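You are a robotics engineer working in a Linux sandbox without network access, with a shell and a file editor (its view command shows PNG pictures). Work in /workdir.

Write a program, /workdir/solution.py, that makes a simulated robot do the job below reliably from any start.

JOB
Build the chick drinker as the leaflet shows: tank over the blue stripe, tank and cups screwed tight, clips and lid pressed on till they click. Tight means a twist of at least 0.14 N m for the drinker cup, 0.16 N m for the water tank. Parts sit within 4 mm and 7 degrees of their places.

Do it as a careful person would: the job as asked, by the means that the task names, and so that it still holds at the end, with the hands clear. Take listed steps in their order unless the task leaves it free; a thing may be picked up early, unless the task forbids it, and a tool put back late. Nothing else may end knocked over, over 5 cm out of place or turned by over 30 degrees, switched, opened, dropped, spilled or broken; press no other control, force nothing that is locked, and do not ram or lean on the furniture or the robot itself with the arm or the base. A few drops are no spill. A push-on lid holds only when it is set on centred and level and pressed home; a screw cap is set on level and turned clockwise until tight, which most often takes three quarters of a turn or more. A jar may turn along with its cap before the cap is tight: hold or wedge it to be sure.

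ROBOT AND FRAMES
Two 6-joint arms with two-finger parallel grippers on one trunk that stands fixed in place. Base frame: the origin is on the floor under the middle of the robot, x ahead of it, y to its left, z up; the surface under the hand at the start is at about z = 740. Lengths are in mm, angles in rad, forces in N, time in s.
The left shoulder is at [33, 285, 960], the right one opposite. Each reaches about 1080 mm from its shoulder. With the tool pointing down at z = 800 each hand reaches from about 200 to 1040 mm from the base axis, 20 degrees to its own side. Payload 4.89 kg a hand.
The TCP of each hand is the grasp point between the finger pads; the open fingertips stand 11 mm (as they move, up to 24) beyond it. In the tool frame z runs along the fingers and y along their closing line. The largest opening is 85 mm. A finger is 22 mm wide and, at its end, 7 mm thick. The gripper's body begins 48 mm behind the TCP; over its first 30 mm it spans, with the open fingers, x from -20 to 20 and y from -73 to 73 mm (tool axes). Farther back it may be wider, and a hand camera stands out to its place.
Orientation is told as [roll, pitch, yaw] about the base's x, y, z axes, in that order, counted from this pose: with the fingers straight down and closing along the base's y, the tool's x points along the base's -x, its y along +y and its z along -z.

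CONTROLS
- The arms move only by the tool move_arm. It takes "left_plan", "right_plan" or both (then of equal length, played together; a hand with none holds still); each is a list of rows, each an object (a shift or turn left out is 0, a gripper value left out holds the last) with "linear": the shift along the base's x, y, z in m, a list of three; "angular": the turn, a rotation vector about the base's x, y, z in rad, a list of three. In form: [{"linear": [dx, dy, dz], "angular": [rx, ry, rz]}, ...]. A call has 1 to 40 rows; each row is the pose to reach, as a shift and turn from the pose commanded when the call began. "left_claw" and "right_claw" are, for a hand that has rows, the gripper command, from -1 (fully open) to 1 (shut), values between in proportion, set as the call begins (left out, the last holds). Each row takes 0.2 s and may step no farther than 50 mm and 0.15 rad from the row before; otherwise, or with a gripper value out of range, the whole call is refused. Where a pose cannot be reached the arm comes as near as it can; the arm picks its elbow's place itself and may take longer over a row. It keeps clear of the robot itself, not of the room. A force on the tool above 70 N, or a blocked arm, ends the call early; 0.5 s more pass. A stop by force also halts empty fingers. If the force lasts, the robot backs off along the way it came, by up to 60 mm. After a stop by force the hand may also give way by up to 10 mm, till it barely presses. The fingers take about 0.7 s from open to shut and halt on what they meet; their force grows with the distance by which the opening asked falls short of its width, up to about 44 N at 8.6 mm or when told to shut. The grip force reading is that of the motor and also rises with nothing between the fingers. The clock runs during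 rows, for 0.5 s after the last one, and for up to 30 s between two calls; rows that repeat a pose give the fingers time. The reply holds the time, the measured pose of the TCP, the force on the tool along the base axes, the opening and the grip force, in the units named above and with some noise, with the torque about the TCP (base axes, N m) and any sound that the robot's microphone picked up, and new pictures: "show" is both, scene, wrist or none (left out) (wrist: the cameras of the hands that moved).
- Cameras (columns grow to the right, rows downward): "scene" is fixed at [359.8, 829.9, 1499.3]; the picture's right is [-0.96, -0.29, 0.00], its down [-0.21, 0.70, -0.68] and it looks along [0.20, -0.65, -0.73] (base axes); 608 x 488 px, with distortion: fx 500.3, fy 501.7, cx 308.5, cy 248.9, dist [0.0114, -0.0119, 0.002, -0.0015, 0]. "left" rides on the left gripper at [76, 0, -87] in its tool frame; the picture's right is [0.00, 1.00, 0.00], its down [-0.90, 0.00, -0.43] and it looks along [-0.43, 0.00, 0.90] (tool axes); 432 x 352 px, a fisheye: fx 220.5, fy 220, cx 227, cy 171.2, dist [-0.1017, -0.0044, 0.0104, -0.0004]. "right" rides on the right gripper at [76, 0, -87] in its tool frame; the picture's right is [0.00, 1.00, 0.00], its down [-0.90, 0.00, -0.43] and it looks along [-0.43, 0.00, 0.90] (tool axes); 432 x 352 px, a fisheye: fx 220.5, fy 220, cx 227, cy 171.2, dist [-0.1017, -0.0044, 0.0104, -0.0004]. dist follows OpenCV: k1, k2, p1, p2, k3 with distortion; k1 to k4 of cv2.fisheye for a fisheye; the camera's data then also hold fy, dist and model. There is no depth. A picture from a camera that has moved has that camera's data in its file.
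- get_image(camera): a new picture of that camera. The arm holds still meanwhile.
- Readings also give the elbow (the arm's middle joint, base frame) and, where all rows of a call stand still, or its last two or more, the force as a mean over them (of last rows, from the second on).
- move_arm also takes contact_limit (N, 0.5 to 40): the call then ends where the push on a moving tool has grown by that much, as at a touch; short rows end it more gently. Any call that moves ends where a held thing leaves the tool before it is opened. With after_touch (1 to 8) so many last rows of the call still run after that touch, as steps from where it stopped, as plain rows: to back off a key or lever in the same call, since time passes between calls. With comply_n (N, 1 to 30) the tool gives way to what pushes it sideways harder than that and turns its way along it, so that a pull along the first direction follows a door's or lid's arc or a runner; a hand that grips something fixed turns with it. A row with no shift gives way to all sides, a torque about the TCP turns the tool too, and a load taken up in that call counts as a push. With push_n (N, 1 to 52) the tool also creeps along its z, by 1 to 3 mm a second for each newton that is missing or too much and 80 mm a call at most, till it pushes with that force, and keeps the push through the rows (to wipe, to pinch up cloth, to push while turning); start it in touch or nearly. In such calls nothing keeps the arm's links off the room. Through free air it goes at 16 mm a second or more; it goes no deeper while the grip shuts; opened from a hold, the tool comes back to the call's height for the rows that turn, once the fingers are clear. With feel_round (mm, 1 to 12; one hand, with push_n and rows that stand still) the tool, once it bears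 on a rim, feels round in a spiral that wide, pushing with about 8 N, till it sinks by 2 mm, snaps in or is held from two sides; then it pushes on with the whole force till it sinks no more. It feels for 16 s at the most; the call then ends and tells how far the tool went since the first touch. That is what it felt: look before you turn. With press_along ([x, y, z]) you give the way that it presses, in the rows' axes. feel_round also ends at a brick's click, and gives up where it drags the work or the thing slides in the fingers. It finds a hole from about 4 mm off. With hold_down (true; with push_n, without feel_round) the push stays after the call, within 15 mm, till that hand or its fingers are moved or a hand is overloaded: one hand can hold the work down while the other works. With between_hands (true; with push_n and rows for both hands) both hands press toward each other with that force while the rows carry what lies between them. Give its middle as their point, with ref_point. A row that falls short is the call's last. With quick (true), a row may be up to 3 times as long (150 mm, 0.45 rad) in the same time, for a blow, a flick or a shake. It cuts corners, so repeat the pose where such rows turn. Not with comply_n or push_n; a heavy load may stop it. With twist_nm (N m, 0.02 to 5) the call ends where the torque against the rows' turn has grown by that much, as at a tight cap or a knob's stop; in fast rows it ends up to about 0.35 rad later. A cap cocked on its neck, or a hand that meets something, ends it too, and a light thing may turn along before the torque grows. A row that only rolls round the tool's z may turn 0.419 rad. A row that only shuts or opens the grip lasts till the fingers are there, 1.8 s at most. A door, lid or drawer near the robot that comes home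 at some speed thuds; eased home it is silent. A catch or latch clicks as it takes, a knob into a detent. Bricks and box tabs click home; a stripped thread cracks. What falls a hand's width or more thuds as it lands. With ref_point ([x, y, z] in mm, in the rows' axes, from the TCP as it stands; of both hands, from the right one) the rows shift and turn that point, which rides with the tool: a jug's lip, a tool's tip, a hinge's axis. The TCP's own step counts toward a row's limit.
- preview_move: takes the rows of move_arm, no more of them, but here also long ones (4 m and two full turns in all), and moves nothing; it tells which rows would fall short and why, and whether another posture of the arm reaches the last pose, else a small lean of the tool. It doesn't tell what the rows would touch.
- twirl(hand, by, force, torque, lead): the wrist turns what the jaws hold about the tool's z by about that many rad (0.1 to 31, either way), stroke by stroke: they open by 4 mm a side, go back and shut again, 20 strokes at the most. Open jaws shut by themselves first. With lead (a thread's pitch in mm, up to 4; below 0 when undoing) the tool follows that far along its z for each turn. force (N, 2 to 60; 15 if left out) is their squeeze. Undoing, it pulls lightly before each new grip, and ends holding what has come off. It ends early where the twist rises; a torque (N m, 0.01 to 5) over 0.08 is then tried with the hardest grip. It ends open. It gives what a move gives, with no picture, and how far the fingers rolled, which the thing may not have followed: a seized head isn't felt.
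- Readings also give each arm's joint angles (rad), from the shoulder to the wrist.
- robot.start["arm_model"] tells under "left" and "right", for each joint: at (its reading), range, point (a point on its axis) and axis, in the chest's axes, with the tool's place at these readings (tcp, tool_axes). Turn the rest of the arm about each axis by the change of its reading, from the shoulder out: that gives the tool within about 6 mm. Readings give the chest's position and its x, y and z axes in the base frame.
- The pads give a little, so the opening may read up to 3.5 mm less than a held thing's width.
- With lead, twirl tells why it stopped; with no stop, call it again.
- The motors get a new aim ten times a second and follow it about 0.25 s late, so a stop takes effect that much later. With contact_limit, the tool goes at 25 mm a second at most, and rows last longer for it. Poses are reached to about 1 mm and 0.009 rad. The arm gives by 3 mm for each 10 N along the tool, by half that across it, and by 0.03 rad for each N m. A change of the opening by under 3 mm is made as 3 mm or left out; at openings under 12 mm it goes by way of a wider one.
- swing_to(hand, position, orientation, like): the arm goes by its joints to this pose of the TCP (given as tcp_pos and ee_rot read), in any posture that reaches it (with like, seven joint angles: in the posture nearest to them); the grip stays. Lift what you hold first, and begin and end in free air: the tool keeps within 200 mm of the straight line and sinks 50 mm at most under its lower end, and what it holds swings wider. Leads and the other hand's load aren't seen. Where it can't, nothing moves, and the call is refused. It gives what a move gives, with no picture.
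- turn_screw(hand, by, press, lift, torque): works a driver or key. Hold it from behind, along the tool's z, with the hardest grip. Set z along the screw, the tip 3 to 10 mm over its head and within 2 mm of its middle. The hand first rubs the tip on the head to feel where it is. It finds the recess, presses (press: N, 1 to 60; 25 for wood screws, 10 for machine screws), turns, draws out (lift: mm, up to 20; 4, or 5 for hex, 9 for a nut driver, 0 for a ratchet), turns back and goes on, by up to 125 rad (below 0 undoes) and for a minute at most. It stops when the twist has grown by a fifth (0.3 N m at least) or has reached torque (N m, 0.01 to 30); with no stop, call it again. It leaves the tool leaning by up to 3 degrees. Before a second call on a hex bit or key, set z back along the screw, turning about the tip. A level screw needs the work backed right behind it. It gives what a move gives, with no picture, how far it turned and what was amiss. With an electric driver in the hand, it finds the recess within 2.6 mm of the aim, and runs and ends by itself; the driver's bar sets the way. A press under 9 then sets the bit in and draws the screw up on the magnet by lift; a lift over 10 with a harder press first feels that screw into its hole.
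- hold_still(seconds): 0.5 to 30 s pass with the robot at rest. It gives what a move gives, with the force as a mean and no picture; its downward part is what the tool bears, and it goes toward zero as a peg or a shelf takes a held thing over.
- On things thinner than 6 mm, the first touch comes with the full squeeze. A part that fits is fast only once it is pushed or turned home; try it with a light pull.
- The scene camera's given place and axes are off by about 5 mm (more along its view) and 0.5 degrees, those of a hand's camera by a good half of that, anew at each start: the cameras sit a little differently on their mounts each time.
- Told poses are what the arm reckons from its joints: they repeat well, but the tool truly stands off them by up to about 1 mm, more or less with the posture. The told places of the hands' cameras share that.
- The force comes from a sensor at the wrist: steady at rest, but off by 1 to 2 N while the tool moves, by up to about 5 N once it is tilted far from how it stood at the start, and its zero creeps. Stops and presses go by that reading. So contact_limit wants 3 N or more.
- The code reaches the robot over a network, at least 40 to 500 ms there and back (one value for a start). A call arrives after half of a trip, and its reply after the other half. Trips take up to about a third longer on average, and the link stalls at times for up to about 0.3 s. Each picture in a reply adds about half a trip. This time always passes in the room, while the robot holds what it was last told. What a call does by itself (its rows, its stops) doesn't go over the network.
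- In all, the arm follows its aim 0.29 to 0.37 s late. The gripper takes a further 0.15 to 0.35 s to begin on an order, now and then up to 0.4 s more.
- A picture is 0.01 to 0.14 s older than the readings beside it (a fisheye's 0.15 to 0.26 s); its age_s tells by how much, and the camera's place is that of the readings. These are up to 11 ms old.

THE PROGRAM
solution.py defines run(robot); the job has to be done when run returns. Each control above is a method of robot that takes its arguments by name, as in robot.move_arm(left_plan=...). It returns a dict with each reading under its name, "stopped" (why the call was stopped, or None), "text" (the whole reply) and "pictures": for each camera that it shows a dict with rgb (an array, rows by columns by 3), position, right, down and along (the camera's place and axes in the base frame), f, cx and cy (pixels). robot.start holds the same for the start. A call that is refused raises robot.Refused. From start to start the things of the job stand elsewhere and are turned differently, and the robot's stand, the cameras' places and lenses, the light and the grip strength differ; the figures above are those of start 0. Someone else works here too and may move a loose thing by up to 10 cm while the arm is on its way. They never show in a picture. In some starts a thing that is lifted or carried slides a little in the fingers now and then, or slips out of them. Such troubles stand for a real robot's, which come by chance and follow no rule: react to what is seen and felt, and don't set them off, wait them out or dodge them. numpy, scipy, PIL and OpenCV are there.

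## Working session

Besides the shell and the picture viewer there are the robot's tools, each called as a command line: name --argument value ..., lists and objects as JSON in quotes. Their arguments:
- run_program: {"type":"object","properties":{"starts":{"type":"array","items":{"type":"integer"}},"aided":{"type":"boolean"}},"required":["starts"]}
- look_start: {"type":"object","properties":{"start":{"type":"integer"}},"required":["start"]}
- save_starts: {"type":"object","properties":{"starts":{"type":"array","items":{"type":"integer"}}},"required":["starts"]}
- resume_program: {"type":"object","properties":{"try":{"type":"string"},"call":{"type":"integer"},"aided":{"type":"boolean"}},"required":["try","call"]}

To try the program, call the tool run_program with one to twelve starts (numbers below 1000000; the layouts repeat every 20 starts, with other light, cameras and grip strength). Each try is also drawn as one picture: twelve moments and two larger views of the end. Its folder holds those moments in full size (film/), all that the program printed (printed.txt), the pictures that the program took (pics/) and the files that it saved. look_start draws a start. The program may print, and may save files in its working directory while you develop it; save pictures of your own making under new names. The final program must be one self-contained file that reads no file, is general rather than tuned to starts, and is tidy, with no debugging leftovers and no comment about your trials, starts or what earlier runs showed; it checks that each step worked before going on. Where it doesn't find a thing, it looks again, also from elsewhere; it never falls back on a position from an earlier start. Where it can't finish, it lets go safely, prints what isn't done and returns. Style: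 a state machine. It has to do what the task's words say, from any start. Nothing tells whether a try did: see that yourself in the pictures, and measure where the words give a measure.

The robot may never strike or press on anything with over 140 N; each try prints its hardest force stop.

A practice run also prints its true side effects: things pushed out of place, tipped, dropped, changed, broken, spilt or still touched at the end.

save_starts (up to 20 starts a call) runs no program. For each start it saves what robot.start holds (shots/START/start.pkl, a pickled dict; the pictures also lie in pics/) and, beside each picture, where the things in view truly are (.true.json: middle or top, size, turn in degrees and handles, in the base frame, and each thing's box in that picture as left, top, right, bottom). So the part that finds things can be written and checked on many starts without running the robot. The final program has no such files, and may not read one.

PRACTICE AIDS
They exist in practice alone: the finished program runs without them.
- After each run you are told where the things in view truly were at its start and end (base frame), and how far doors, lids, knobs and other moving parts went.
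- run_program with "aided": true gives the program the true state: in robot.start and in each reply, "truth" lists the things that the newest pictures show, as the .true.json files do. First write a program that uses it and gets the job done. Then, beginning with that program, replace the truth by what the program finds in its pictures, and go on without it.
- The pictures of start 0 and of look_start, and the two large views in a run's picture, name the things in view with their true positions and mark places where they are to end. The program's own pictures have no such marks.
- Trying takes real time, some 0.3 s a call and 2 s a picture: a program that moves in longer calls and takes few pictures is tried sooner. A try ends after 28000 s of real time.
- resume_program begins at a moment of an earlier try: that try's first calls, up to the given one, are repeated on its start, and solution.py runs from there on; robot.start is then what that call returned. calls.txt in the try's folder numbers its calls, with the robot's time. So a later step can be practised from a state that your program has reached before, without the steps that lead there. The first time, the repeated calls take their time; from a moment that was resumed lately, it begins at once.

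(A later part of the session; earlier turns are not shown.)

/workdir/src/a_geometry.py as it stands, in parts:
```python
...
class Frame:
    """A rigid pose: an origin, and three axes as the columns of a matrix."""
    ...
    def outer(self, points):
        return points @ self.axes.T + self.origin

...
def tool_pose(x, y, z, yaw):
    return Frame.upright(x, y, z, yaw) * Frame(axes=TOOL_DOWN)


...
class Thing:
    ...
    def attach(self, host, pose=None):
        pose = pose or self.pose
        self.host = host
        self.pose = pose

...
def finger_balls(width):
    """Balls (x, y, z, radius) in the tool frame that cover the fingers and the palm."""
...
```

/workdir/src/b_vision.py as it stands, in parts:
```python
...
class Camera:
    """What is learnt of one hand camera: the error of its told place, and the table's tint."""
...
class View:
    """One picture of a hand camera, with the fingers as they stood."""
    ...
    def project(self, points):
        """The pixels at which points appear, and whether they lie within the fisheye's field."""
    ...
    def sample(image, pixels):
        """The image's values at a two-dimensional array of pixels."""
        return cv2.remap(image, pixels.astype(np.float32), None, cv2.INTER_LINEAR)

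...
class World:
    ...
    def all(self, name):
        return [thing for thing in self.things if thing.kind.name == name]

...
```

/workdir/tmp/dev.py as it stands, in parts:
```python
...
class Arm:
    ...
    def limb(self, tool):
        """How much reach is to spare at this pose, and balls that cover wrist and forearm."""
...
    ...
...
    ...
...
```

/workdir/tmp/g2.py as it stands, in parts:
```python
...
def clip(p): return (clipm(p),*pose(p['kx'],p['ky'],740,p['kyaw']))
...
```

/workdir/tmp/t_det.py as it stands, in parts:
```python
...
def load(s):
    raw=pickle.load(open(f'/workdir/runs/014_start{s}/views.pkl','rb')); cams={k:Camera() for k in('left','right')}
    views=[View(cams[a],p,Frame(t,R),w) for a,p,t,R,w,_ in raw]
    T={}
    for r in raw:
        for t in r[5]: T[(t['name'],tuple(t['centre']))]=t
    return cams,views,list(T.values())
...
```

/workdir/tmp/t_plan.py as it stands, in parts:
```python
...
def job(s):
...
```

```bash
        if self.load and self.width < self.load_width - 6:
            raise Trouble(f'the {self.load.kind.name} has left the fingers')

    def look(self):
        reply = self.robot.get_image(camera=self.side)
        view = View(self.camera, reply['pictures'][self.side], self.pose, self.width)
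        Arm.calls = getattr(Arm, 'calls', 0) + 1; Arm.truth = reply.get('truth') or []  #DBG
        log('    #%d picture' % Arm.calls)  #DBG
        return view


# ------------------------------------------------------------------------------------ planning

@dataclass(eq=False)
class Seat:
    """Where a part belongs on its host, and how it is brought home.

    It slides home over the last depth mm, and first comes to rest proud mm short of its place.
    """
    part: str
    host: object  # the stand, or the seat of the part that bears this one
    offset: Frame
    depth: float
    proud: float = 0.0
    snap: float = 0.0  # the greatest force with which it may be pressed till it clicks
    pitch: float = 0.0  # that of its thread
    way: tuple = (0, 0, -1)
    thing: Thing = None
    tries: int = 0

    @property
    def bearer(self):
        return self.host.thing if isinstance(self.host, Seat) else self.host

    @property
    def pose(self):
        return self.host.pose * self.offset if not self.bearer else self.bearer.pose * self.offset


def leaflet_steps(stand):
    """The seats in the order of the leaflet."""
    at = Frame.upright
    pipe = Seat('pipe', stand, at(0, 0, 56), 22)
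    clips = [Seat('clip', stand, at(x, 0, 64), 15, 1.1, snap=38) for x in SADDLES]
    plugs = [Seat('plug', pipe, at(x, 0, -1, yaw), 16, way=(-1, 0, 0))
             for x, yaw in ((162, 0), (-162, HALF))]
    cups = [Seat('cup', pipe, at(x, 0, 22), 7, 4.4, pitch=1.5) for x in BRASS_STUDS[::-1]]
    floats = [Seat('float', cup, at(0, 0, 16), 22) for cup in cups]
    tank = Seat('tank', pipe, at(BLUE_STUD, 0, 22), 9, 5, pitch=1.5)
    strainer = Seat('strainer', tank, at(0, 0, 116), 24)
    lid = Seat('lid', strainer, at(0, 0, 33), 8, 1, snap=26)
    return [pipe, *clips, *plugs, *cups, *floats, tank, strainer, lid]


@dataclass
class Pick:
    """A way to take a thing: by which arm and grip, at which pose of the tool."""
    score: float
    arm: Arm
    thing: Thing
    grip: Grip
    tool: Frame
    hold: Frame  # the thing's pose in the tool frame
    lookout: Frame
    spot: Frame = None  # where to set it down, if it cannot go straight to its seat


@dataclass
class Landing:
    """A way to put a held thing down: its turn at the place, and where to look from before."""
    score: float
    turn: Frame
    lookout: Frame


def best_of(options):
    return max(options, key=lambda option: option.score, default=None)


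class Planner:
    """Chooses grasps, places and routes that are within reach and clear of the things."""
    SPREAD = 18  # how much wider than a part the jaws stand when they take or leave it
    RISE = 68  # how far over a part the hand looks at it

    def __init__(self, world, arms):
        self.world, self.arms = world, arms

    def clearance(self, arm, tools, width, skip=(), load=None, extra=()):
        """The least gap between arm and things over these poses; -inf if one is out of reach."""
        limbs = [arm.limb(tool) for tool in tools]
        if min(spare for spare, _ in limbs) < 0:
            return -np.inf
        hand = np.vstack([finger_balls(round(width)), BODY_BALLS])
        if load:
            kind, hold = load
            hand = np.vstack([hand, np.c_[hold.outer(kind.hull), np.zeros(len(kind.hull))]])
        balls = np.vstack([np.c_[tool.outer(hand[:, :3]), hand[:, 3]] for tool in tools]
                          + [balls for _, balls in limbs])
        gaps = [(balls[:, 2] - balls[:, 3])[balls[:, 3] > 10].min() - TABLE]
        gaps += [(thing.distance(balls[:, :3]) - balls[:, 3]).min()
                 for thing in (*self.world.things, *extra)
                 if thing not in skip and not isinstance(thing.host, Arm)]
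        return min(gaps)

    @staticmethod
    def effort(arm, tool):
        """What counts against a pose: a long turn to it, and an arm or wrist near its limit."""
        return (3 * abs(arm.roll(tool) - arm.roll(arm.pose)) + 8 * max(0, abs(arm.roll(tool)) - 2)
                + 0.15 * max(0, 40 - arm.limb(tool)[0]))

    def picks(self, thing, grip, lean, least):
        """All ways to take the thing by this grip and lean that leave the least gap."""
        kind = thing.kind
        pads = np.array([grip.along, 0, grip.tips + 7 * np.cos(lean) + 11 * abs(np.sin(lean))])
        for arm, turn in itertools.product(self.arms, (0, HALF) if kind.period else kind.turns):
            pose = thing.pose * Frame.upright(0, 0, 0, 0 if kind.period else turn)
            axes = turned(UP * (grip.turn + turn * bool(kind.period))) @ turned([0, lean, 0]) @ TOOL_DOWN
            grasp = Frame(pads - axes[:, 2] * (fingertip(grip.width) - 7), axes)
            tool = pose * grasp
            path = [tool * Frame(-UP * back) for back in (0, 20, 45, self.RISE)]
            gap = self.clearance(arm, path, grip.width + self.SPREAD, [thing])
            if gap > least:
                score = min(gap, 22) - self.effort(arm, tool) - 30 * abs(lean)
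                yield Pick(score, arm, thing, grip, tool, grasp.inverse(), path[-1])

    def landing(self, arm, kind, hold, width, seat):
        """The best way to bring a part, so held, to its seat; None if there is none."""
        options = []
        for angle in kind.turns:
            turn = Frame.upright(0, 0, 0, angle)
            place = seat.pose * turn
            tool, way = place * hold.inverse(), place.axes @ seat.way
            entry = tool.shifted(-way * (seat.depth + 6))
            above = entry.shifted(UP * (tool.origin[2] + 62 - entry.origin[2]))
            gap = self.clearance(arm, [tool, entry, above], width + self.SPREAD, [seat.bearer])
            for ahead in (40, 20, 0) if gap > 1 else ():
                lookout = above * Frame((-ahead, 0, 0))
                if self.clearance(arm, [lookout], width, load=(kind, hold)) > 12:
                    across = abs(lookout.axes[:, 1] @ seat.pose.axes[:, 0]) * (not kind.period)
                    score = min(gap, 22) - self.effort(arm, tool) + ahead / 5 + 6 * across
                    options.append(Landing(score, turn, lookout))
                    break
        return best_of(options)

    def direct(self, thing, seat, least=5):
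        """The best upright pick from which the same arm can bring the thing to the seat."""
        kind, landings, options = thing.kind, {}, []
        for pick in self.picks(thing, kind.grips[0], 0.0, least):
            key = pick.arm, round(np.cos(pick.hold.yaw))
            if key not in landings:
                landings[key] = self.landing(pick.arm, kind, pick.hold, pick.grip.width, seat)
            if landings[key]:
                pick.score += landings[key].score / 2
                options.append(pick)
        return best_of(options)

    def relay(self, thing, seat, top):
        """The best pick of any sort, with a spot from which the thing can go on to its seat."""
        options = []
        for size in (0, 0.12, 0.25, 0.38, 0.5, 0.62, 0.74):
            options += [pick for grip in thing.kind.grips for lean in {size, -size}
                        for pick in self.picks(thing, grip, lean, 1)]
            if options and best_of(options).score > 12 - 30 * size:
                break
        for pick in sorted(options, key=lambda pick: -pick.score)[:3]:
            pick.spot = self.spot(pick.arm, thing, pick.hold, pick.grip.width, seat, top)
            if pick.spot:
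                return pick
        return None

    def spot(self, arm, thing, hold, width, seat, top):
        """A free place on the table for the held thing, from which it can go on to its seat."""
        kind, before = thing.kind, thing.offset
        places = np.array(list(itertools.product(range(380, 900, 30), range(-300, 600, 30), [TABLE])))
        others = [other for other in self.world.things if other is not thing]
        gaps = np.min([other.distance(places + 10 * UP) for other in others], 0)
        places = places[gaps > min(kind.radius, 30) + 50]
        cost = norm(places - thing.pose.origin, axis=1) + 0.5 * norm(places - seat.pose.origin, axis=1)
        for place in places[np.argsort(cost)]:
            if not top.is_bare(*place[:2], kind.radius + 30):
                continue
            poses = [Frame.upright(*place, yaw) for yaw in np.arange(0, FULL, FULL / 12)]
            for pose in sorted(poses, key=lambda pose: self.effort(arm, pose * hold.inverse())):
                path = [(pose * hold.inverse()).shifted(UP * rise) for rise in (0, 30, self.RISE)]
                if arm.limb(path[-1])[0] < 15 or self.clearance(
                        arm, path, width + self.SPREAD, [thing], (kind, hold)) < 20:
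                    continue
                host, thing.host, thing.offset = thing.host, None, pose
                onward = self.direct(thing, seat, 15)
                thing.host, thing.offset = host, before
                if onward and onward.arm.limb(onward.lookout)[0] > 20:
                    return pose
                if not kind.period:
                    break
        return None

    def route(self, arm, goal, width):
        """Poses by which the arm gets to the goal: up, across and down, as low as is clear."""
        load = arm.load and (arm.load.kind, arm.load.offset)
        ends = [self.clearance(arm, [tool], width, load=load) for tool in (arm.pose, goal)]
        least = min([30] + [gap - 3 for gap in ends if np.isfinite(gap)])
        # The tank is the one loose thing that is tall enough to be moved into the way.
        leeway = Kind('leeway', 0, ROUND, (Drum(115, (0, 130)),), ())
        extra = [Thing(leeway, tank.pose) for tank in self.world.all('tank') if not tank.host]
        routes = []
        for height in np.arange(max(arm.pose.origin[2], goal.origin[2]), 1260, 30):
            corners = [self.raised(arm, tool, height) for tool in (arm.pose, goal)]
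            cruise = arm.sweep(*corners, 30)
            climbs = [*arm.sweep(arm.pose, corners[0], 30), *arm.sweep(corners[1], goal, 30)[:-1]]
            gap = min(self.clearance(arm, climbs, width, load=load),
                      self.clearance(arm, cruise, width, load=load, extra=extra))
            routes.append((min(gap, least), corners))
            if gap >= least:
                break
        gap, corners = max(routes, key=first)
        if gap < min(least, 5):
            raise Trouble(f'the {arm.side} arm has no clear way')
        return [corner for corner, end in zip(corners, (arm.pose, goal))
                if norm(corner.origin - end.origin) > 3] + [goal]

    @staticmethod
    def raised(arm, tool, height):
        """The tool at this height, drawn in as far as its reach needs."""
        tool = tool.shifted(UP * (height - tool.origin[2]))
        inward = (arm.shoulder - tool.origin) * (1, 1, 0)
        for _ in range(40):
            if arm.limb(tool)[0] >= 1 or norm(inward) < 600:
                break
            tool = tool.shifted(8 * inward / norm(inward))
        return tool
E
cat > src/d_job.py <<'E'


# --------------------------------------------------------------------------- the state machine

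class State(enum.Enum):
    SURVEY = enum.auto()  # look over the table and find the things
    CALIBRATE = enum.auto()  # learn how the hand cameras sit
    PLAN = enum.auto()  # choose the next seat, part, arm and grasp
    SEARCH = enum.auto()  # look again, from elsewhere, for what is missing
    APPROACH = enum.auto()  # measure the part from close by
    GRASP = enum.auto()
    SET_DOWN = enum.auto()  # put the part on the table, to be taken anew
    ALIGN = enum.auto()  # carry the part over its seat and measure both
    INSERT = enum.auto()
    PRESS = enum.auto()  # till it clicks
    SCREW = enum.auto()  # till it is tight
    RELEASE = enum.auto()  # let go, and see that the part sits in its place
    RECOVER = enum.auto()  # get clear after a trouble
    FINISH = enum.auto()  # draw the hands back and report
    DONE = enum.auto()


class Job:
    """The state machine: each state is the method of its name, which returns the next state."""
    TIGHT = 0.28  # N m
    MOST_TRIES = 8  # for one seat
    MOST_SEARCHES = 4  # in a row
    MOST_TROUBLES = 25

    def __init__(self, robot):
        self.sounds = []
        self.arms = [Arm(robot, side, self.sounds) for side in ('right', 'left')]
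        self.world = World()
        self.planner = Planner(self.world, self.arms)
        self.seats = []
        self.arm = self.seat = self.pick = self.landing = self.top = None
        self.views = []
        self.measured = None  # the part that was measured from where the arm now stands
        self.searches = self.troubles = self.approaches = self.insertions = 0
        self.calibrated = False

    def run(self):
        state = State.SURVEY
        while state is not State.DONE:
            try:
                log(state.name, self.seat and self.seat.part)  #DBG
                state = getattr(self, state.name.lower())()
            except Trouble as trouble:
                log('TROUBLE', trouble)  #DBG
                print(f'{state.name.lower()}: {trouble}')
                self.troubles += 1
                state = State.RECOVER if self.troubles < self.MOST_TROUBLES else State.FINISH

    # Moves that several states share.

    def parking(self, arm):
        return tool_pose(440, 580 * arm.sign, TABLE + 320, 0)

    def travel(self, arm, goal, width=None):
        """Takes an arm to the goal by a clear route, after parking the other one."""
        for other in self.arms:
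            if other is not arm and norm(other.pose.origin - self.parking(other).origin) > 30:
                self.follow_route(other, self.parking(other))
        self.arm = arm
        self.follow_route(arm, goal, width)

    def follow_route(self, arm, goal, width=None):
        self.measured = None
        for pose in self.planner.route(arm, goal, max(arm.width, width or 0)):
            arm.move(pose, rest=2 * (pose is goal), width=width)

    def look_from(self, arm, goal, width=None):
        self.travel(arm, goal, width)
        return arm.look()

    def let_go(self, arm, host):
        """Leaves the load on the host (None: the table) and draws the hand up off it."""
        thing, arm.load = arm.load, None
        thing.attach(host)
        arm.set_jaws(min(arm.load_width + Planner.SPREAD, Arm.OPEN))
        arm.move(arm.pose * Frame(-UP * Planner.RISE), 25, 2)

    def overview(self, variant):
        """Views of the whole table; each variant takes them from somewhat different poses."""
        views = []
        shift, turn = 45 * np.sin(2.4 * variant), 0.6 * np.sin(1.7 * variant)
        for arm in self.arms:
            for x, y, yaw, lean in ((520, 420, 0, 0), (730, 400, 0, 0.3), (760, 330, 1.9, 0),
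                                    (730, 100, -0.3, 0.3), (520, 70, 0, 0)):
                pose = tool_pose(x - abs(shift), 70 + arm.sign * (y + shift), TABLE + 325,
                                 arm.sign * yaw + turn) * Frame(axes=turned([0, -lean, 0]))
                pose = self.planner.raised(arm, pose, TABLE + 325)
                views.append(self.look_from(arm, pose, Arm.OPEN))
        return views

    # The states.

    def survey(self):
        for arm in self.arms:
            arm.move(self.planner.raised(arm, arm.pose, TABLE + 325))
        self.views = self.overview(0)
        top = TopView(self.views, World.AREA)
        landmarks = [Thing(KINDS[name], pose) for name in ('cup', 'float', 'strainer', 'lid')
                     for pose in itertools.islice(top.find(KINDS[name]), KINDS[name].count)]
        adjust(self.views, landmarks, landmarks, SLIDING, [arm.camera for arm in self.arms], (6, 4, 3, 2))
        self.top = self.world.discover(self.views)
        log('  found', self.world.things, 'missing', [k.name for k in self.world.missing()])  #DBG
        return State.PLAN

    def calibrate(self):
        """Looks at one part from three sides with each hand, and fits the cameras to all views."""
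        world, close = self.world, []
        for arm in self.arms[::-1]:
            parts = [thing for thing in world.things if thing.kind.name in ('cup', 'float', 'lid', 'stand')]
            for part in sorted(parts, key=lambda part: norm(part.middle - (600, 200 * arm.sign, TABLE))):
                x, y, _ = part.middle
                heading = arm.heading(tool_pose(x, y, TABLE, 0))
                poses = [tool_pose(x, y, TABLE + part.kind.bounds.high[2] + 65, heading + roll)
                         * Frame((-ahead, 0, 0)) for roll, ahead in ((2.1, 0), (0, 20), (-2.1, 0))]
                if self.planner.clearance(arm, poses, Arm.OPEN) > 25:
                    close += [self.look_from(arm, pose, Arm.OPEN) for pose in poses]
                    break
        for view in close:
            world.review(view)
        parts = [thing for thing in world.things if thing.kind.name != 'leaflet']
        adjust(self.views + close, parts, world.things, SLIDING, [arm.camera for arm in self.arms],
               (4, 3, 2, 1.5, 1.5))
        log('  cameras', [(a.camera.error.origin, 100 * turn_of(a.camera.error.axes)) for a in self.arms])  #DBG
        pickle.dump([(v.camera is self.arms[0].camera, v.lens, v.tool.origin, v.tool.axes, v.width) for v in self.views + close], open('views.pkl', 'wb'))  #DBG
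        self.calibrated = True
        return State.PLAN

    def plan(self):
        world = self.world
        missing = [kind.name for kind in world.missing()]
        if missing and self.searches < self.MOST_SEARCHES:
            return State.SEARCH
        if 'stand' in missing:
            return State.FINISH
        if not self.calibrated:
            return State.CALIBRATE
        self.seats = self.seats or leaflet_steps(world.all('stand')[0])
        self.seat = next((seat for seat in self.seats if not seat.thing), None)
        if not self.seat or self.seat.tries >= self.MOST_TRIES:
            return State.FINISH
        self.pick = self.early_fetch() or self.choose_pick(self.seat)
        if not self.pick:
            print(f'plan: found no way to take a {self.seat.part} to its place')
            return State.FINISH
        pick = self.pick
        log('  pick', pick.arm.side, pick.thing, pick.grip, pick.tool, 'score %.1f' % pick.score, 'spot', pick.spot)  #DBG
        if self.measured is pick.thing and self.arm is pick.arm:
            way = pick.arm.pose.inverse() * pick.lookout
            if norm(way.origin) < 12 and norm(turn_of(way.axes)) < 0.3:
                return State.GRASP
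        return State.APPROACH

    def choose_pick(self, seat):
        parts = [thing for thing in self.world.all(seat.part) if not thing.host]
        if self.measured in parts and self.approaches > 1:
            parts = [self.measured]
        parts.sort(key=lambda thing: (thing is not self.measured, norm(thing.middle - seat.pose.origin)))
        picks = (self.planner.direct(thing, seat) for thing in parts)
        relays = (self.planner.relay(thing, seat, self.top) for thing in parts)
        return next(filter(None, itertools.chain(picks, relays)), None)

    def early_fetch(self):
        """Before the tank goes on, a pick that brings up a later part which it would bar."""
        loose = [thing for thing in self.world.things if not thing.host]
        if self.seat.part != 'tank':
            return None
        self.world.things.append(Thing(KINDS['tank'], self.seat.pose))
        try:
            for seat in self.seats[self.seats.index(self.seat) + 1:]:
                for thing in loose:
                    if thing.kind.name == seat.part and not self.planner.direct(thing, seat):
                        pick = self.planner.relay(thing, seat, self.top)
                        if pick:
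                            return pick
        finally:
            self.world.things.pop()
        return None

    def search(self):
        world, place = self.world, self.world.last_seen
        if place is not None and not self.searches:
            arm = min(self.arms, key=lambda arm: norm(arm.shoulder - place))
            pose = tool_pose(*place, np.arctan2(*(place - arm.shoulder)[1::-1]))
            views = [self.look_from(arm, self.planner.raised(
                arm, pose * Frame.upright(0, 0, 0, turn), TABLE + 300), Arm.OPEN) for turn in (0, 1.6)]
            world.discover(views, window_round(place, 300))
        else:
            views = self.overview(self.searches + 1)
            for view in views:
                world.review(view)
            world.discover(views)
        self.searches = self.searches + 1 if world.missing() else 0
        log('  missing', [k.name for k in world.missing()])  #DBG
        return State.PLAN

    def approach(self):
        pick = self.pick
        self.approaches += 1
        if self.approaches % 5 == 0:
            self.seat.tries += 1
        view = self.look_from(pick.arm, pick.lookout, pick.grip.width + Planner.SPREAD)
        if self.world.locate([view], pick.thing):
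            self.measured = pick.thing
            self.world.review(view)
        else:
            self.world.forget(pick.thing)
        snapshot(self, view, 'pick', pick.thing)  #DBG
        return State.PLAN

    def grasp(self):
        pick, arm = self.pick, self.arm
        self.approaches = self.insertions = 0
        self.seat.tries += 1
        self.measured = None
        arm.settle(pick.tool * Frame(-UP * 42), pick.grip.width + Planner.SPREAD)
        arm.feel(pick.tool.origin - arm.pose.origin, 8, 5)
        if norm(pick.tool.origin - arm.pose.origin) > 4:
            raise Trouble(f'the fingers met something on the way to the {pick.thing.kind.name}')
        arm.set_jaws(0)
        if abs(arm.width - pick.grip.width) > 4:
            arm.set_jaws(pick.grip.width + Planner.SPREAD)
            raise Trouble(f'the jaws did not shut on the {pick.thing.kind.name}')
        seen = arm.pose.inner(pick.thing.pose.origin)
        pick.thing.host, pick.thing.offset = arm, Frame(seen * (1, 0, 1) + pick.hold.origin * (0, 1, 0), pick.hold.axes)
        arm.load, arm.load_width = pick.thing, arm.width
        arm.move(pick.lookout, 20)
        return State.SET_DOWN if pick.spot else State.ALIGN

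    def set_down(self):
        arm, thing = self.arm, self.arm.load
        spot, self.pick.spot = self.pick.spot, None
        spot = spot or self.planner.spot(arm, thing, thing.offset, arm.width, self.seat, self.top)
        if not spot:
            return State.FINISH
        view = self.look_from(arm, (spot * thing.offset.inverse()).shifted(UP * 60))
        self.measure_load(view)
        self.world.review(view)
        snapshot(self, view, 'down', thing)  #DBG
        tool = spot * thing.offset.inverse()
        arm.move(tool.shifted(UP * 14), 20)
        arm.feel(tool.origin - UP * 12 - arm.pose.origin, 4)
        if abs(thing.pose.origin[2] - TABLE) > 9:
            raise Trouble(f'the {thing.kind.name} did not come to rest on the table')
        self.let_go(arm, None)
        thing.pose = Frame.upright(*thing.pose.origin[:2], TABLE, thing.pose.yaw)
        return State.PLAN

    def measure_load(self, view):
        """Follows a held part that has slid in the fingers."""
        thing = self.arm.load
        before = thing.offset
        agreement = measure([view], thing, self.world.things, HELD)
        change = before.inverse() * thing.offset
        log('  held %.2f' % agreement, change.origin, turn_of(change.axes), len(Outline(view, thing, self.world.things)))  #DBG
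        if agreement < 0.4 or norm(change.origin) < 1.5 and norm(turn_of(change.axes)) < 0.03 or 1:
            thing.offset = before

    def align(self):
        arm, seat, world = self.arm, self.seat, self.world
        thing, stand = arm.load, world.all('stand')[0]
        self.landing = self.planner.landing(arm, thing.kind, thing.offset, arm.width, seat)
        if not self.landing or self.insertions >= 3:
            return State.SET_DOWN
        view = self.look_from(arm, self.landing.lookout)
        self.measure_load(view)
        before = seat.pose
        agreement = measure([view], stand, world.things, SLIDING * (1, 1, 1, 1, 1, 0.2))
        log('  stand %.2f' % agreement, stand.pose, seat.pose.origin - before.origin)  #DBG
        if agreement < 0.45 and not world.locate([view], stand):
            snapshot(self, view, 'seat', stand)  #DBG
            raise Trouble('the stand is not where it was')
        if norm(seat.pose.origin - before.origin) > 15:
            return State.ALIGN
        if seat.bearer is not stand:
            adjust([view], [seat.bearer], world.things, SEATED * 0.3, reaches=(1.5, 1.5))
        log('  seat', seat.pose, seat.pose.origin - before.origin)  #DBG
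        snapshot(self, view, 'seat', stand)  #DBG
        return State.INSERT

    def insert(self):
        arm, seat, thing = self.arm, self.seat, self.arm.load
        self.insertions += 1
        place = seat.pose * self.landing.turn
        tool, way = place * thing.offset.inverse(), place.axes @ seat.way
        entry = tool.shifted(-way * (seat.depth + 5))
        arm.move(entry.shifted(UP * (arm.pose.origin[2] - entry.origin[2])), 25)
        arm.settle(entry)

        def short():
            return (tool.origin - arm.pose.origin) @ way - seat.proud

        for limit in (4, 8):
            arm.feel(way * (short() + 1.5), limit, 2)
            log('  short %.1f' % short(), 'aside', tool.inner(arm.pose.origin))  #DBG
            if short() < 1.3:
                return State.PRESS if seat.snap else State.SCREW if seat.pitch else State.RELEASE
        arm.move(entry, 10)
        arm.move(entry.shifted(UP * (self.landing.lookout.origin[2] - entry.origin[2])), 25)
        return State.ALIGN

    def press(self):
        arm, heard = self.arm, len(self.sounds)
        for _ in range(14):
            arm.nudge(-UP * 1.5)
            if {'snap', 'click'} & set(self.sounds[heard:]):
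                return State.RELEASE
            if arm.force[2] > self.seat.snap:
                break
        arm.move(arm.pose.shifted(UP * 60), 10)
        return State.ALIGN

    def screw(self):
        arm, seat, rolled = self.arm, self.seat, 0.0
        for _ in range(3):
            reply = arm.call('twirl', hand=arm.side, by=22, force=20, torque=self.TIGHT, lead=seat.pitch)
            rolled += float(re.search(r'fingers rolled: (-?[\d.]+)', reply['text'])[1])
            if reply['stopped']:
                break
        log('  rolled', rolled)  #DBG
        if 'torque' in (reply['stopped'] or '') and rolled > 12:
            return State.RELEASE
        raise Trouble(f'the {seat.part} did not screw tight')

    def release(self):
        arm, seat, thing = self.arm, self.seat, self.arm.load
        self.let_go(arm, seat.bearer)
        thing.pose = seat.pose * self.landing.turn
        view = arm.look()
        before = thing.pose
        agreement = measure([view], thing, self.world.things, SEATED)
        log('  seated %.2f' % agreement, 'colour %.2f' % presence([view], thing, self.world.things), before.inner(thing.pose.origin))  #DBG
        snapshot(self, view, 'done', thing)  #DBG
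        thing.pose = before
        seat.thing = thing
        self.searches = 0
        return State.PLAN

    def recover(self):
        return State.FINISH

    def finish(self):
        for arm in self.arms:
            if not arm.load:
                self.follow_route(arm, self.parking(arm))
        left = [seat.part for seat in self.seats if not seat.thing]
        print(f'Not done: {", ".join(left) or "everything"}.' if left or not self.seats else 'The drinker is built.')
        return State.DONE


def run(robot):
    Job(robot).run()


def snapshot(job, view, tag, thing):  #DBG
    things = [(t.kind.name, t.pose.origin, t.pose.axes, job.world.things.index(t.host) if t.host in job.world.things else -1 - isinstance(t.host, Arm)) for t in job.world.things]  #DBG
    pickle.dump(dict(pic=view.lens, tool=(view.tool.origin, view.tool.axes), width=view.width, error=(view.camera.error.origin, view.camera.error.axes), tints=view.camera.tints, things=things, truth=Arm.truth, index=job.world.things.index(thing) if thing in job.world.things else None), open('s%03d_%s_%s.pkl' % (Arm.calls, tag, job.pick.thing.kind.name), 'wb'))  #DBG
    for t in {thing, job.pick.thing}:  #DBG
        g = [g for g in Arm.truth if g['name'].split()[-1] == t.kind.name]  #DBG
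        if g:  #DBG
            g = min(g, key=lambda g: norm(t.middle - g['centre']))  #DBG
            log('  truth', t, 'off', t.pose.outer((t.kind.bounds.low + t.kind.bounds.high) / 2) - g['centre'], 'yaw', g['yaw'], 'tilt', g['tilt'])  #DBG
E
python - <<'E'
s=open('/workdir/src/b_vision.py').read()
s=s.replace("        self.colours = {}\n","        self.colours = {}\n        self.tool, self.width = tool, width  #DBG\n",1)
open('/workdir/src/b_vision.py','w').write(s)
E
./build.sh dev; cat > tmp/t_plan.py <<'E'
# planner on the 20 true layouts, no robot
import sys,os,time,pickle; os.chdir('/workdir'); sys.path.insert(0,'tmp'); from lay import L; os.chdir('tmp')
from dev import *
class Rob:
    start=pickle.load(open('/workdir/shots/0/start.pkl','rb'))
class Top:
    def is_bare(s,x,y,r): return x-r>s.x0
def job(s):
    j=Job(Rob); W=j.world
    for t in L[s]:
        n=t['name'].split()[-1]
        if n in KINDS and n!='leaflet': W.things.append(Thing(KINDS[n],Frame.upright(*t['centre'][:2],740,np.radians(t['yaw']))))
    st=W.all('stand')[0].pose.origin; j.top=Top(); j.top.x0=st[0]-400
    LF={2:(988,16,-93),4:(1136,95,-91),7:(1114,32,-88),12:(1127,94,-91),15:(1071,-66,-83),18:(1132,160,-94),8:(1005,-70,-90),11:(993,201,-90)}
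    x,y,a=LF.get(s,(st[0]+310,st[1]-60,-90)); W.things.append(Thing(KINDS['leaflet'],Frame.upright(x,y,740,np.radians(a+90))*Frame((-96.5,0,0))))
    j.seats=leaflet_steps(W.all('stand')[0])
    for a in j.arms: a.pose=j.parking(a)
    return j
if __name__=='__main__':
  for s in map(int,sys.argv[1:]) if len(sys.argv)>1 else range(20):
    j=job(s); P=j.planner; o=[]; t0=time.time(); zmax=0
    def go(arm,goal,w):
        global zmax
        for b in j.arms:
            if b is not arm: P.route(b,j.parking(b),60); b.pose=j.parking(b)
        r=P.route(arm,goal,w); arm.pose=goal
    try:
      for seat in j.seats:
        j.seat=seat
        for k in range(6):
            pk=j.early_fetch() or j.choose_pick(seat)
            if not pk: raise Trouble('no pick '+seat.part)
            arm,th=pk.arm,pk.thing; go(arm,pk.lookout,pk.grip.width+18); th.host,th.offset,arm.load=arm,pk.hold,th
            gap=P.clearance(arm,[pk.tool],pk.grip.width+18)
            o.append(arm.side[0].upper()+th.kind.name[:3]+('~' if pk.spot else '')+(f'{np.degrees(pk.tool.tilt):.0f}' if pk.tool.tilt>.01 else '')+(f'[{gap:.0f}]' if gap<12 else ''))
            if pk.spot:
                go(arm,(pk.spot*pk.hold.inverse()).shifted(UP*60),pk.grip.width); th.host=None; th.offset=pk.spot; arm.load=None; continue
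            l=P.landing(arm,th.kind,pk.hold,pk.grip.width,seat); go(arm,l.lookout,pk.grip.width)
            arm.load=None; th.attach(seat.bearer,seat.pose*l.turn); seat.thing=th; arm.pose=(th.pose*pk.hold.inverse()).shifted(UP*68); break
        else: raise Trouble('loop')
    except Trouble as e: o.append('TROUBLE '+str(e))
    print(s,f'{time.time()-t0:.0f}s',*o,flush=True)
E
python tmp/t_plan.py
```

```text
0 9s Lpip Lcli Lcli Lplu Lplu Rcup Rcup Lcup~7 Lcup Lflo Lflo Lflo Rtan~ Ltan Lstr Llid
1 0s TROUBLE no pick pipe
2 7s Rpip Lcli Lcli~ Lcli Lplu Lplu Lcup Lcup Rcup Rflo Rflo Rflo Rstr~ Ltan Lstr Llid
3 8s Lpip[10] Lcli Lcli Lplu Lplu Lcup Rcup~ Lcup Rcup~ Lcup Rflo Lflo~7 Lflo Rflo~ Lflo Ltan Lstr Llid
4 9s Lpip Lcli~7 Lcli Rcli~ Lcli Lplu Lplu Lcup Rcup~ Lcup Rcup~ Lcup Lflo Lflo Rflo~ Lflo Lstr~7 Rtan~ Ltan Lstr Llid
5 4s Lpip Lcli Lcli Rplu Lplu Rcup Lcup Rcup~22 Lcup Rflo[9] Lflo Lflo Rstr~ Ltan Lstr Llid
6 147s Lpip Lcli Lcli~7[7] Lcli TROUBLE no pick plug
7 13s Lpip Lcli Lcli~14[8] Lcli Lplu~7 Rplu Lplu Rcup Lcup Rcup~ Lcup Rflo Rflo~ Lflo Rflo~ Lflo Rstr~ Rtan~22 Ltan Lstr Llid
8 6s Lpip Lcli Lcli Lplu Lplu Rcup Rcup Lcup Rflo Rflo Lflo Rstr~ Rtan~ Ltan Lstr Llid
9 9s Lpip Lcli Lcli~ Lcli Rplu Lplu Rcup Lcup~14 Lcup Rcup~7 Lcup Rflo Lflo Rflo~ Lflo Rstr~ Llid~7 Ltan Lstr Llid
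10 7s Lpip Lcli Lcli Lplu Lplu Lcup Lcup Lcup Lflo Rflo Lflo~7 Lflo Rstr~ Rtan~ Ltan Lstr Llid
11 7s Lpip Lcli Lcli Lplu Lplu Rcup Rcup Lcup Rflo Lflo Lflo Rstr~ Ltan Lstr Llid[8]
12 11s Lpip[11] Lcli Lcli Lplu Lplu Rcup~ Lcup Lcup~14 Lcup Rcup~ Lcup Lflo Lflo Lflo Llid~42 Rtan~ Ltan Lstr Llid
13 12s Lpip Lcli Lcli~[1] Lcli Lplu Lplu Lcup Rcup~7 Lcup Rcup~ Lcup Lflo Lflo Lflo Llid~7 Rtan~14 Ltan Lstr Llid[7]
14 8s Lpip Lcli Lcli Lplu[6] Lplu~7 Lplu Lcup Lcup~7 Lcup Rcup~ Lcup Lflo Rflo~ Lflo Rflo~ Lflo Ltan Lstr Llid
15 9s Lpip Lcli Lcli~[10] Lcli Lplu Lplu Rcup Rcup Rcup~ Lcup Rflo Rflo Rflo~ Lflo Rstr~ Ltan Lstr Llid
16 4s Rpip Lcli Rcli Lplu Lplu Rcup Rcup Rcup Rflo Rflo Rflo Ltan Lstr Llid
17 7s Lpip Lcli Lcli Lplu Lplu~ Lplu Lcup Lcup Lcup Lflo Lflo Rflo~14 Lflo Rtan~ Ltan Lstr Llid
18 72s Lpip Lcli Lcli~14 Lcli TROUBLE no pick plug
19 9s Lpip Lcli Lcli Lplu Lplu Rcup Lcup Rcup~ Lcup Lflo Lflo Rflo~ Lflo Rstr~ Ltan Lstr Llid
```

```bash
cd /workdir && cat > tmp/t_p2.py <<'E'
from t_plan import *
def who(j,arm,tools,w,skip):
    o=[]
    T=j.world.things
    for t in T:
        if t not in skip:
            g=j.planner.clearance(arm,tools,w,[x for x in T if x is not t])
            if g<14: o.append((t.kind.name,round(g,1)))
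    return o[:4]
j=job(1); th=j.world.all('pipe')[0]; print(th, j.world.all('stand'))
for pk in j.planner.picks(th,th.kind.grips[0],0,-99): print(pk.arm.side,pk.tool,who(j,pk.arm,[pk.tool],40,[th]))
for s in(6,18):
    j=job(s); P=j.planner; st=j.seats[0]; th=j.world.all('pipe')[0]; th.attach(st.bearer,st.pose); st.thing=th
    for seat in j.seats[3:5]:
        for turn in(0,np.pi):
            tool=seat.pose*tool_pose(10,0,26.5,turn)
            for a in j.arms: print(s,a.side,tool,round(a.limb(tool)[0]),round(a.limb(tool*Frame((22*np.cos(turn)*-1,0,-62)))[0]),who(j,a,[tool],42,[th]))
E
python tmp/t_p2.py
```

```text
pipe<649.0 100.0 740.0 y-1.553 t0.000> [stand<735.0 180.0 740.0 y-1.571 t0.000>]
right <649.0 100.0 767.0 y-1.553 t0.000> [('stand', np.float64(-4.8))]
right <649.0 100.0 767.0 y1.588 t0.000> [('stand', np.float64(-4.8))]
left <649.0 100.0 767.0 y-1.553 t0.000> [('stand', np.float64(-4.8))]
left <649.0 100.0 767.0 y1.588 t0.000> [('stand', np.float64(-4.8))]
6 right <685.0 108.0 821.5 y-1.571 t0.000> 93 96 [('tank', np.float64(-1.7))]
6 left <685.0 108.0 821.5 y-1.571 t0.000> 213 190 [('tank', np.float64(-1.7))]
6 right <685.0 108.0 821.5 y1.571 t0.000> 93 96 [('tank', np.float64(-1.7))]
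6 left <685.0 108.0 821.5 y1.571 t0.000> 213 190 [('tank', np.float64(-1.7))]
6 right <685.0 452.0 821.5 y1.571 t0.000> -162 -188 [('plug', -inf), ('plug', -inf), ('float', -inf), ('float', -inf)]
6 left <685.0 452.0 821.5 y1.571 t0.000> 286 269 []
6 right <685.0 452.0 821.5 y-1.571 t0.000> -162 -188 [('plug', -inf), ('plug', -inf), ('float', -inf), ('float', -inf)]
6 left <685.0 452.0 821.5 y-1.571 t0.000> 222 216 []
18 right <885.0 58.0 821.5 y-1.571 t0.000> -42 -41 [('plug', -inf), ('plug', -inf), ('float', -inf), ('float', -inf)]
18 left <885.0 58.0 821.5 y-1.571 t0.000> 10 -9 [('tank', np.float64(-8.3))]
18 right <885.0 58.0 821.5 y1.571 t0.000> -42 -41 [('plug', -inf), ('plug', -inf), ('float', -inf), ('float', -inf)]
18 left <885.0 58.0 821.5 y1.571 t0.000> 10 -9 [('tank', np.float64(-8.3))]
18 right <885.0 402.0 821.5 y1.571 t0.000> -254 -277 [('plug', -inf), ('plug', -inf), ('float', -inf), ('float', -inf)]
18 left <885.0 402.0 821.5 y1.571 t0.000> 86 75 []
18 right <885.0 402.0 821.5 y-1.571 t0.000> -254 -277 [('plug', -inf), ('plug', -inf), ('float', -inf), ('float', -inf)]
18 left <885.0 402.0 821.5 y-1.571 t0.000> 86 75 []
```

```bash
cd /workdir && ls runs/007_start0/*.pkl runs/009_start0/*.pkl runs/010_start0/*.pkl | head -20; cat > tmp/t_grip.py <<'E'
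from t_det import *
import glob
out=[]
raw=pickle.load(open('/workdir/runs/014_start18/views.pkl','rb'))[6]
items=[(raw[1],raw[2],raw[3],raw[4])]
for n in('h_pipe','h_cup','h_float'):
    f=sorted(glob.glob(f'/workdir/runs/0*/{n}*.pkl'))
    if f: d=pickle.load(open(f[0],'rb')); items.append((d[0],d[2],d[3],d[4]))
for p,t,R,w in items[:3]:
    tool=Frame(t,R); v=View(Camera(),p,tool,w)
    y,z=np.meshgrid(np.arange(-5,95,.25),np.arange(-85,35,.25)); P=np.dstack([0*y+13,y,z])
    im=v.sample(v.image,v.project(tool.outer(P))[0]); im=np.ascontiguousarray((255*np.clip(im/160,0,1)**.45).astype(np.uint8)[...,::-1])
    for x,yy,zz,r in finger_balls(round(w)):
        if yy>0: cv2.circle(im,(int((yy+5)*4),int((zz+85)*4)),int(r*4),(0,255,255),1)
    cv2.putText(im,'w%.0f'%w,(330,470),0,.7,(0,0,255)); out.append(im)
cv2.imwrite('c.png',np.hstack(out))
E
python tmp/t_grip.py
```

```text
runs/007_start0/h_clip100.pkl
runs/007_start0/h_clip100b.pkl
runs/007_start0/h_clip260.pkl
runs/007_start0/h_clip260b.pkl
runs/007_start0/h_pipe.pkl
runs/007_start0/h_pipe2.pkl
runs/007_start0/h_plug-1.pkl
runs/007_start0/h_plug-1b.pkl
runs/007_start0/h_plug1.pkl
runs/007_start0/h_plug1b.pkl
runs/009_start0/h_cup0.pkl
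runs/009_start0/h_cup0b.pkl
runs/009_start0/h_cup1.pkl
runs/009_start0/h_cup1b.pkl
runs/010_start0/float140.pkl
runs/010_start0/float60.pkl
runs/010_start0/h_float140.pkl
runs/010_start0/h_float140b.pkl
runs/010_start0/h_float60.pkl
runs/010_start0/h_float60b.pkl
```

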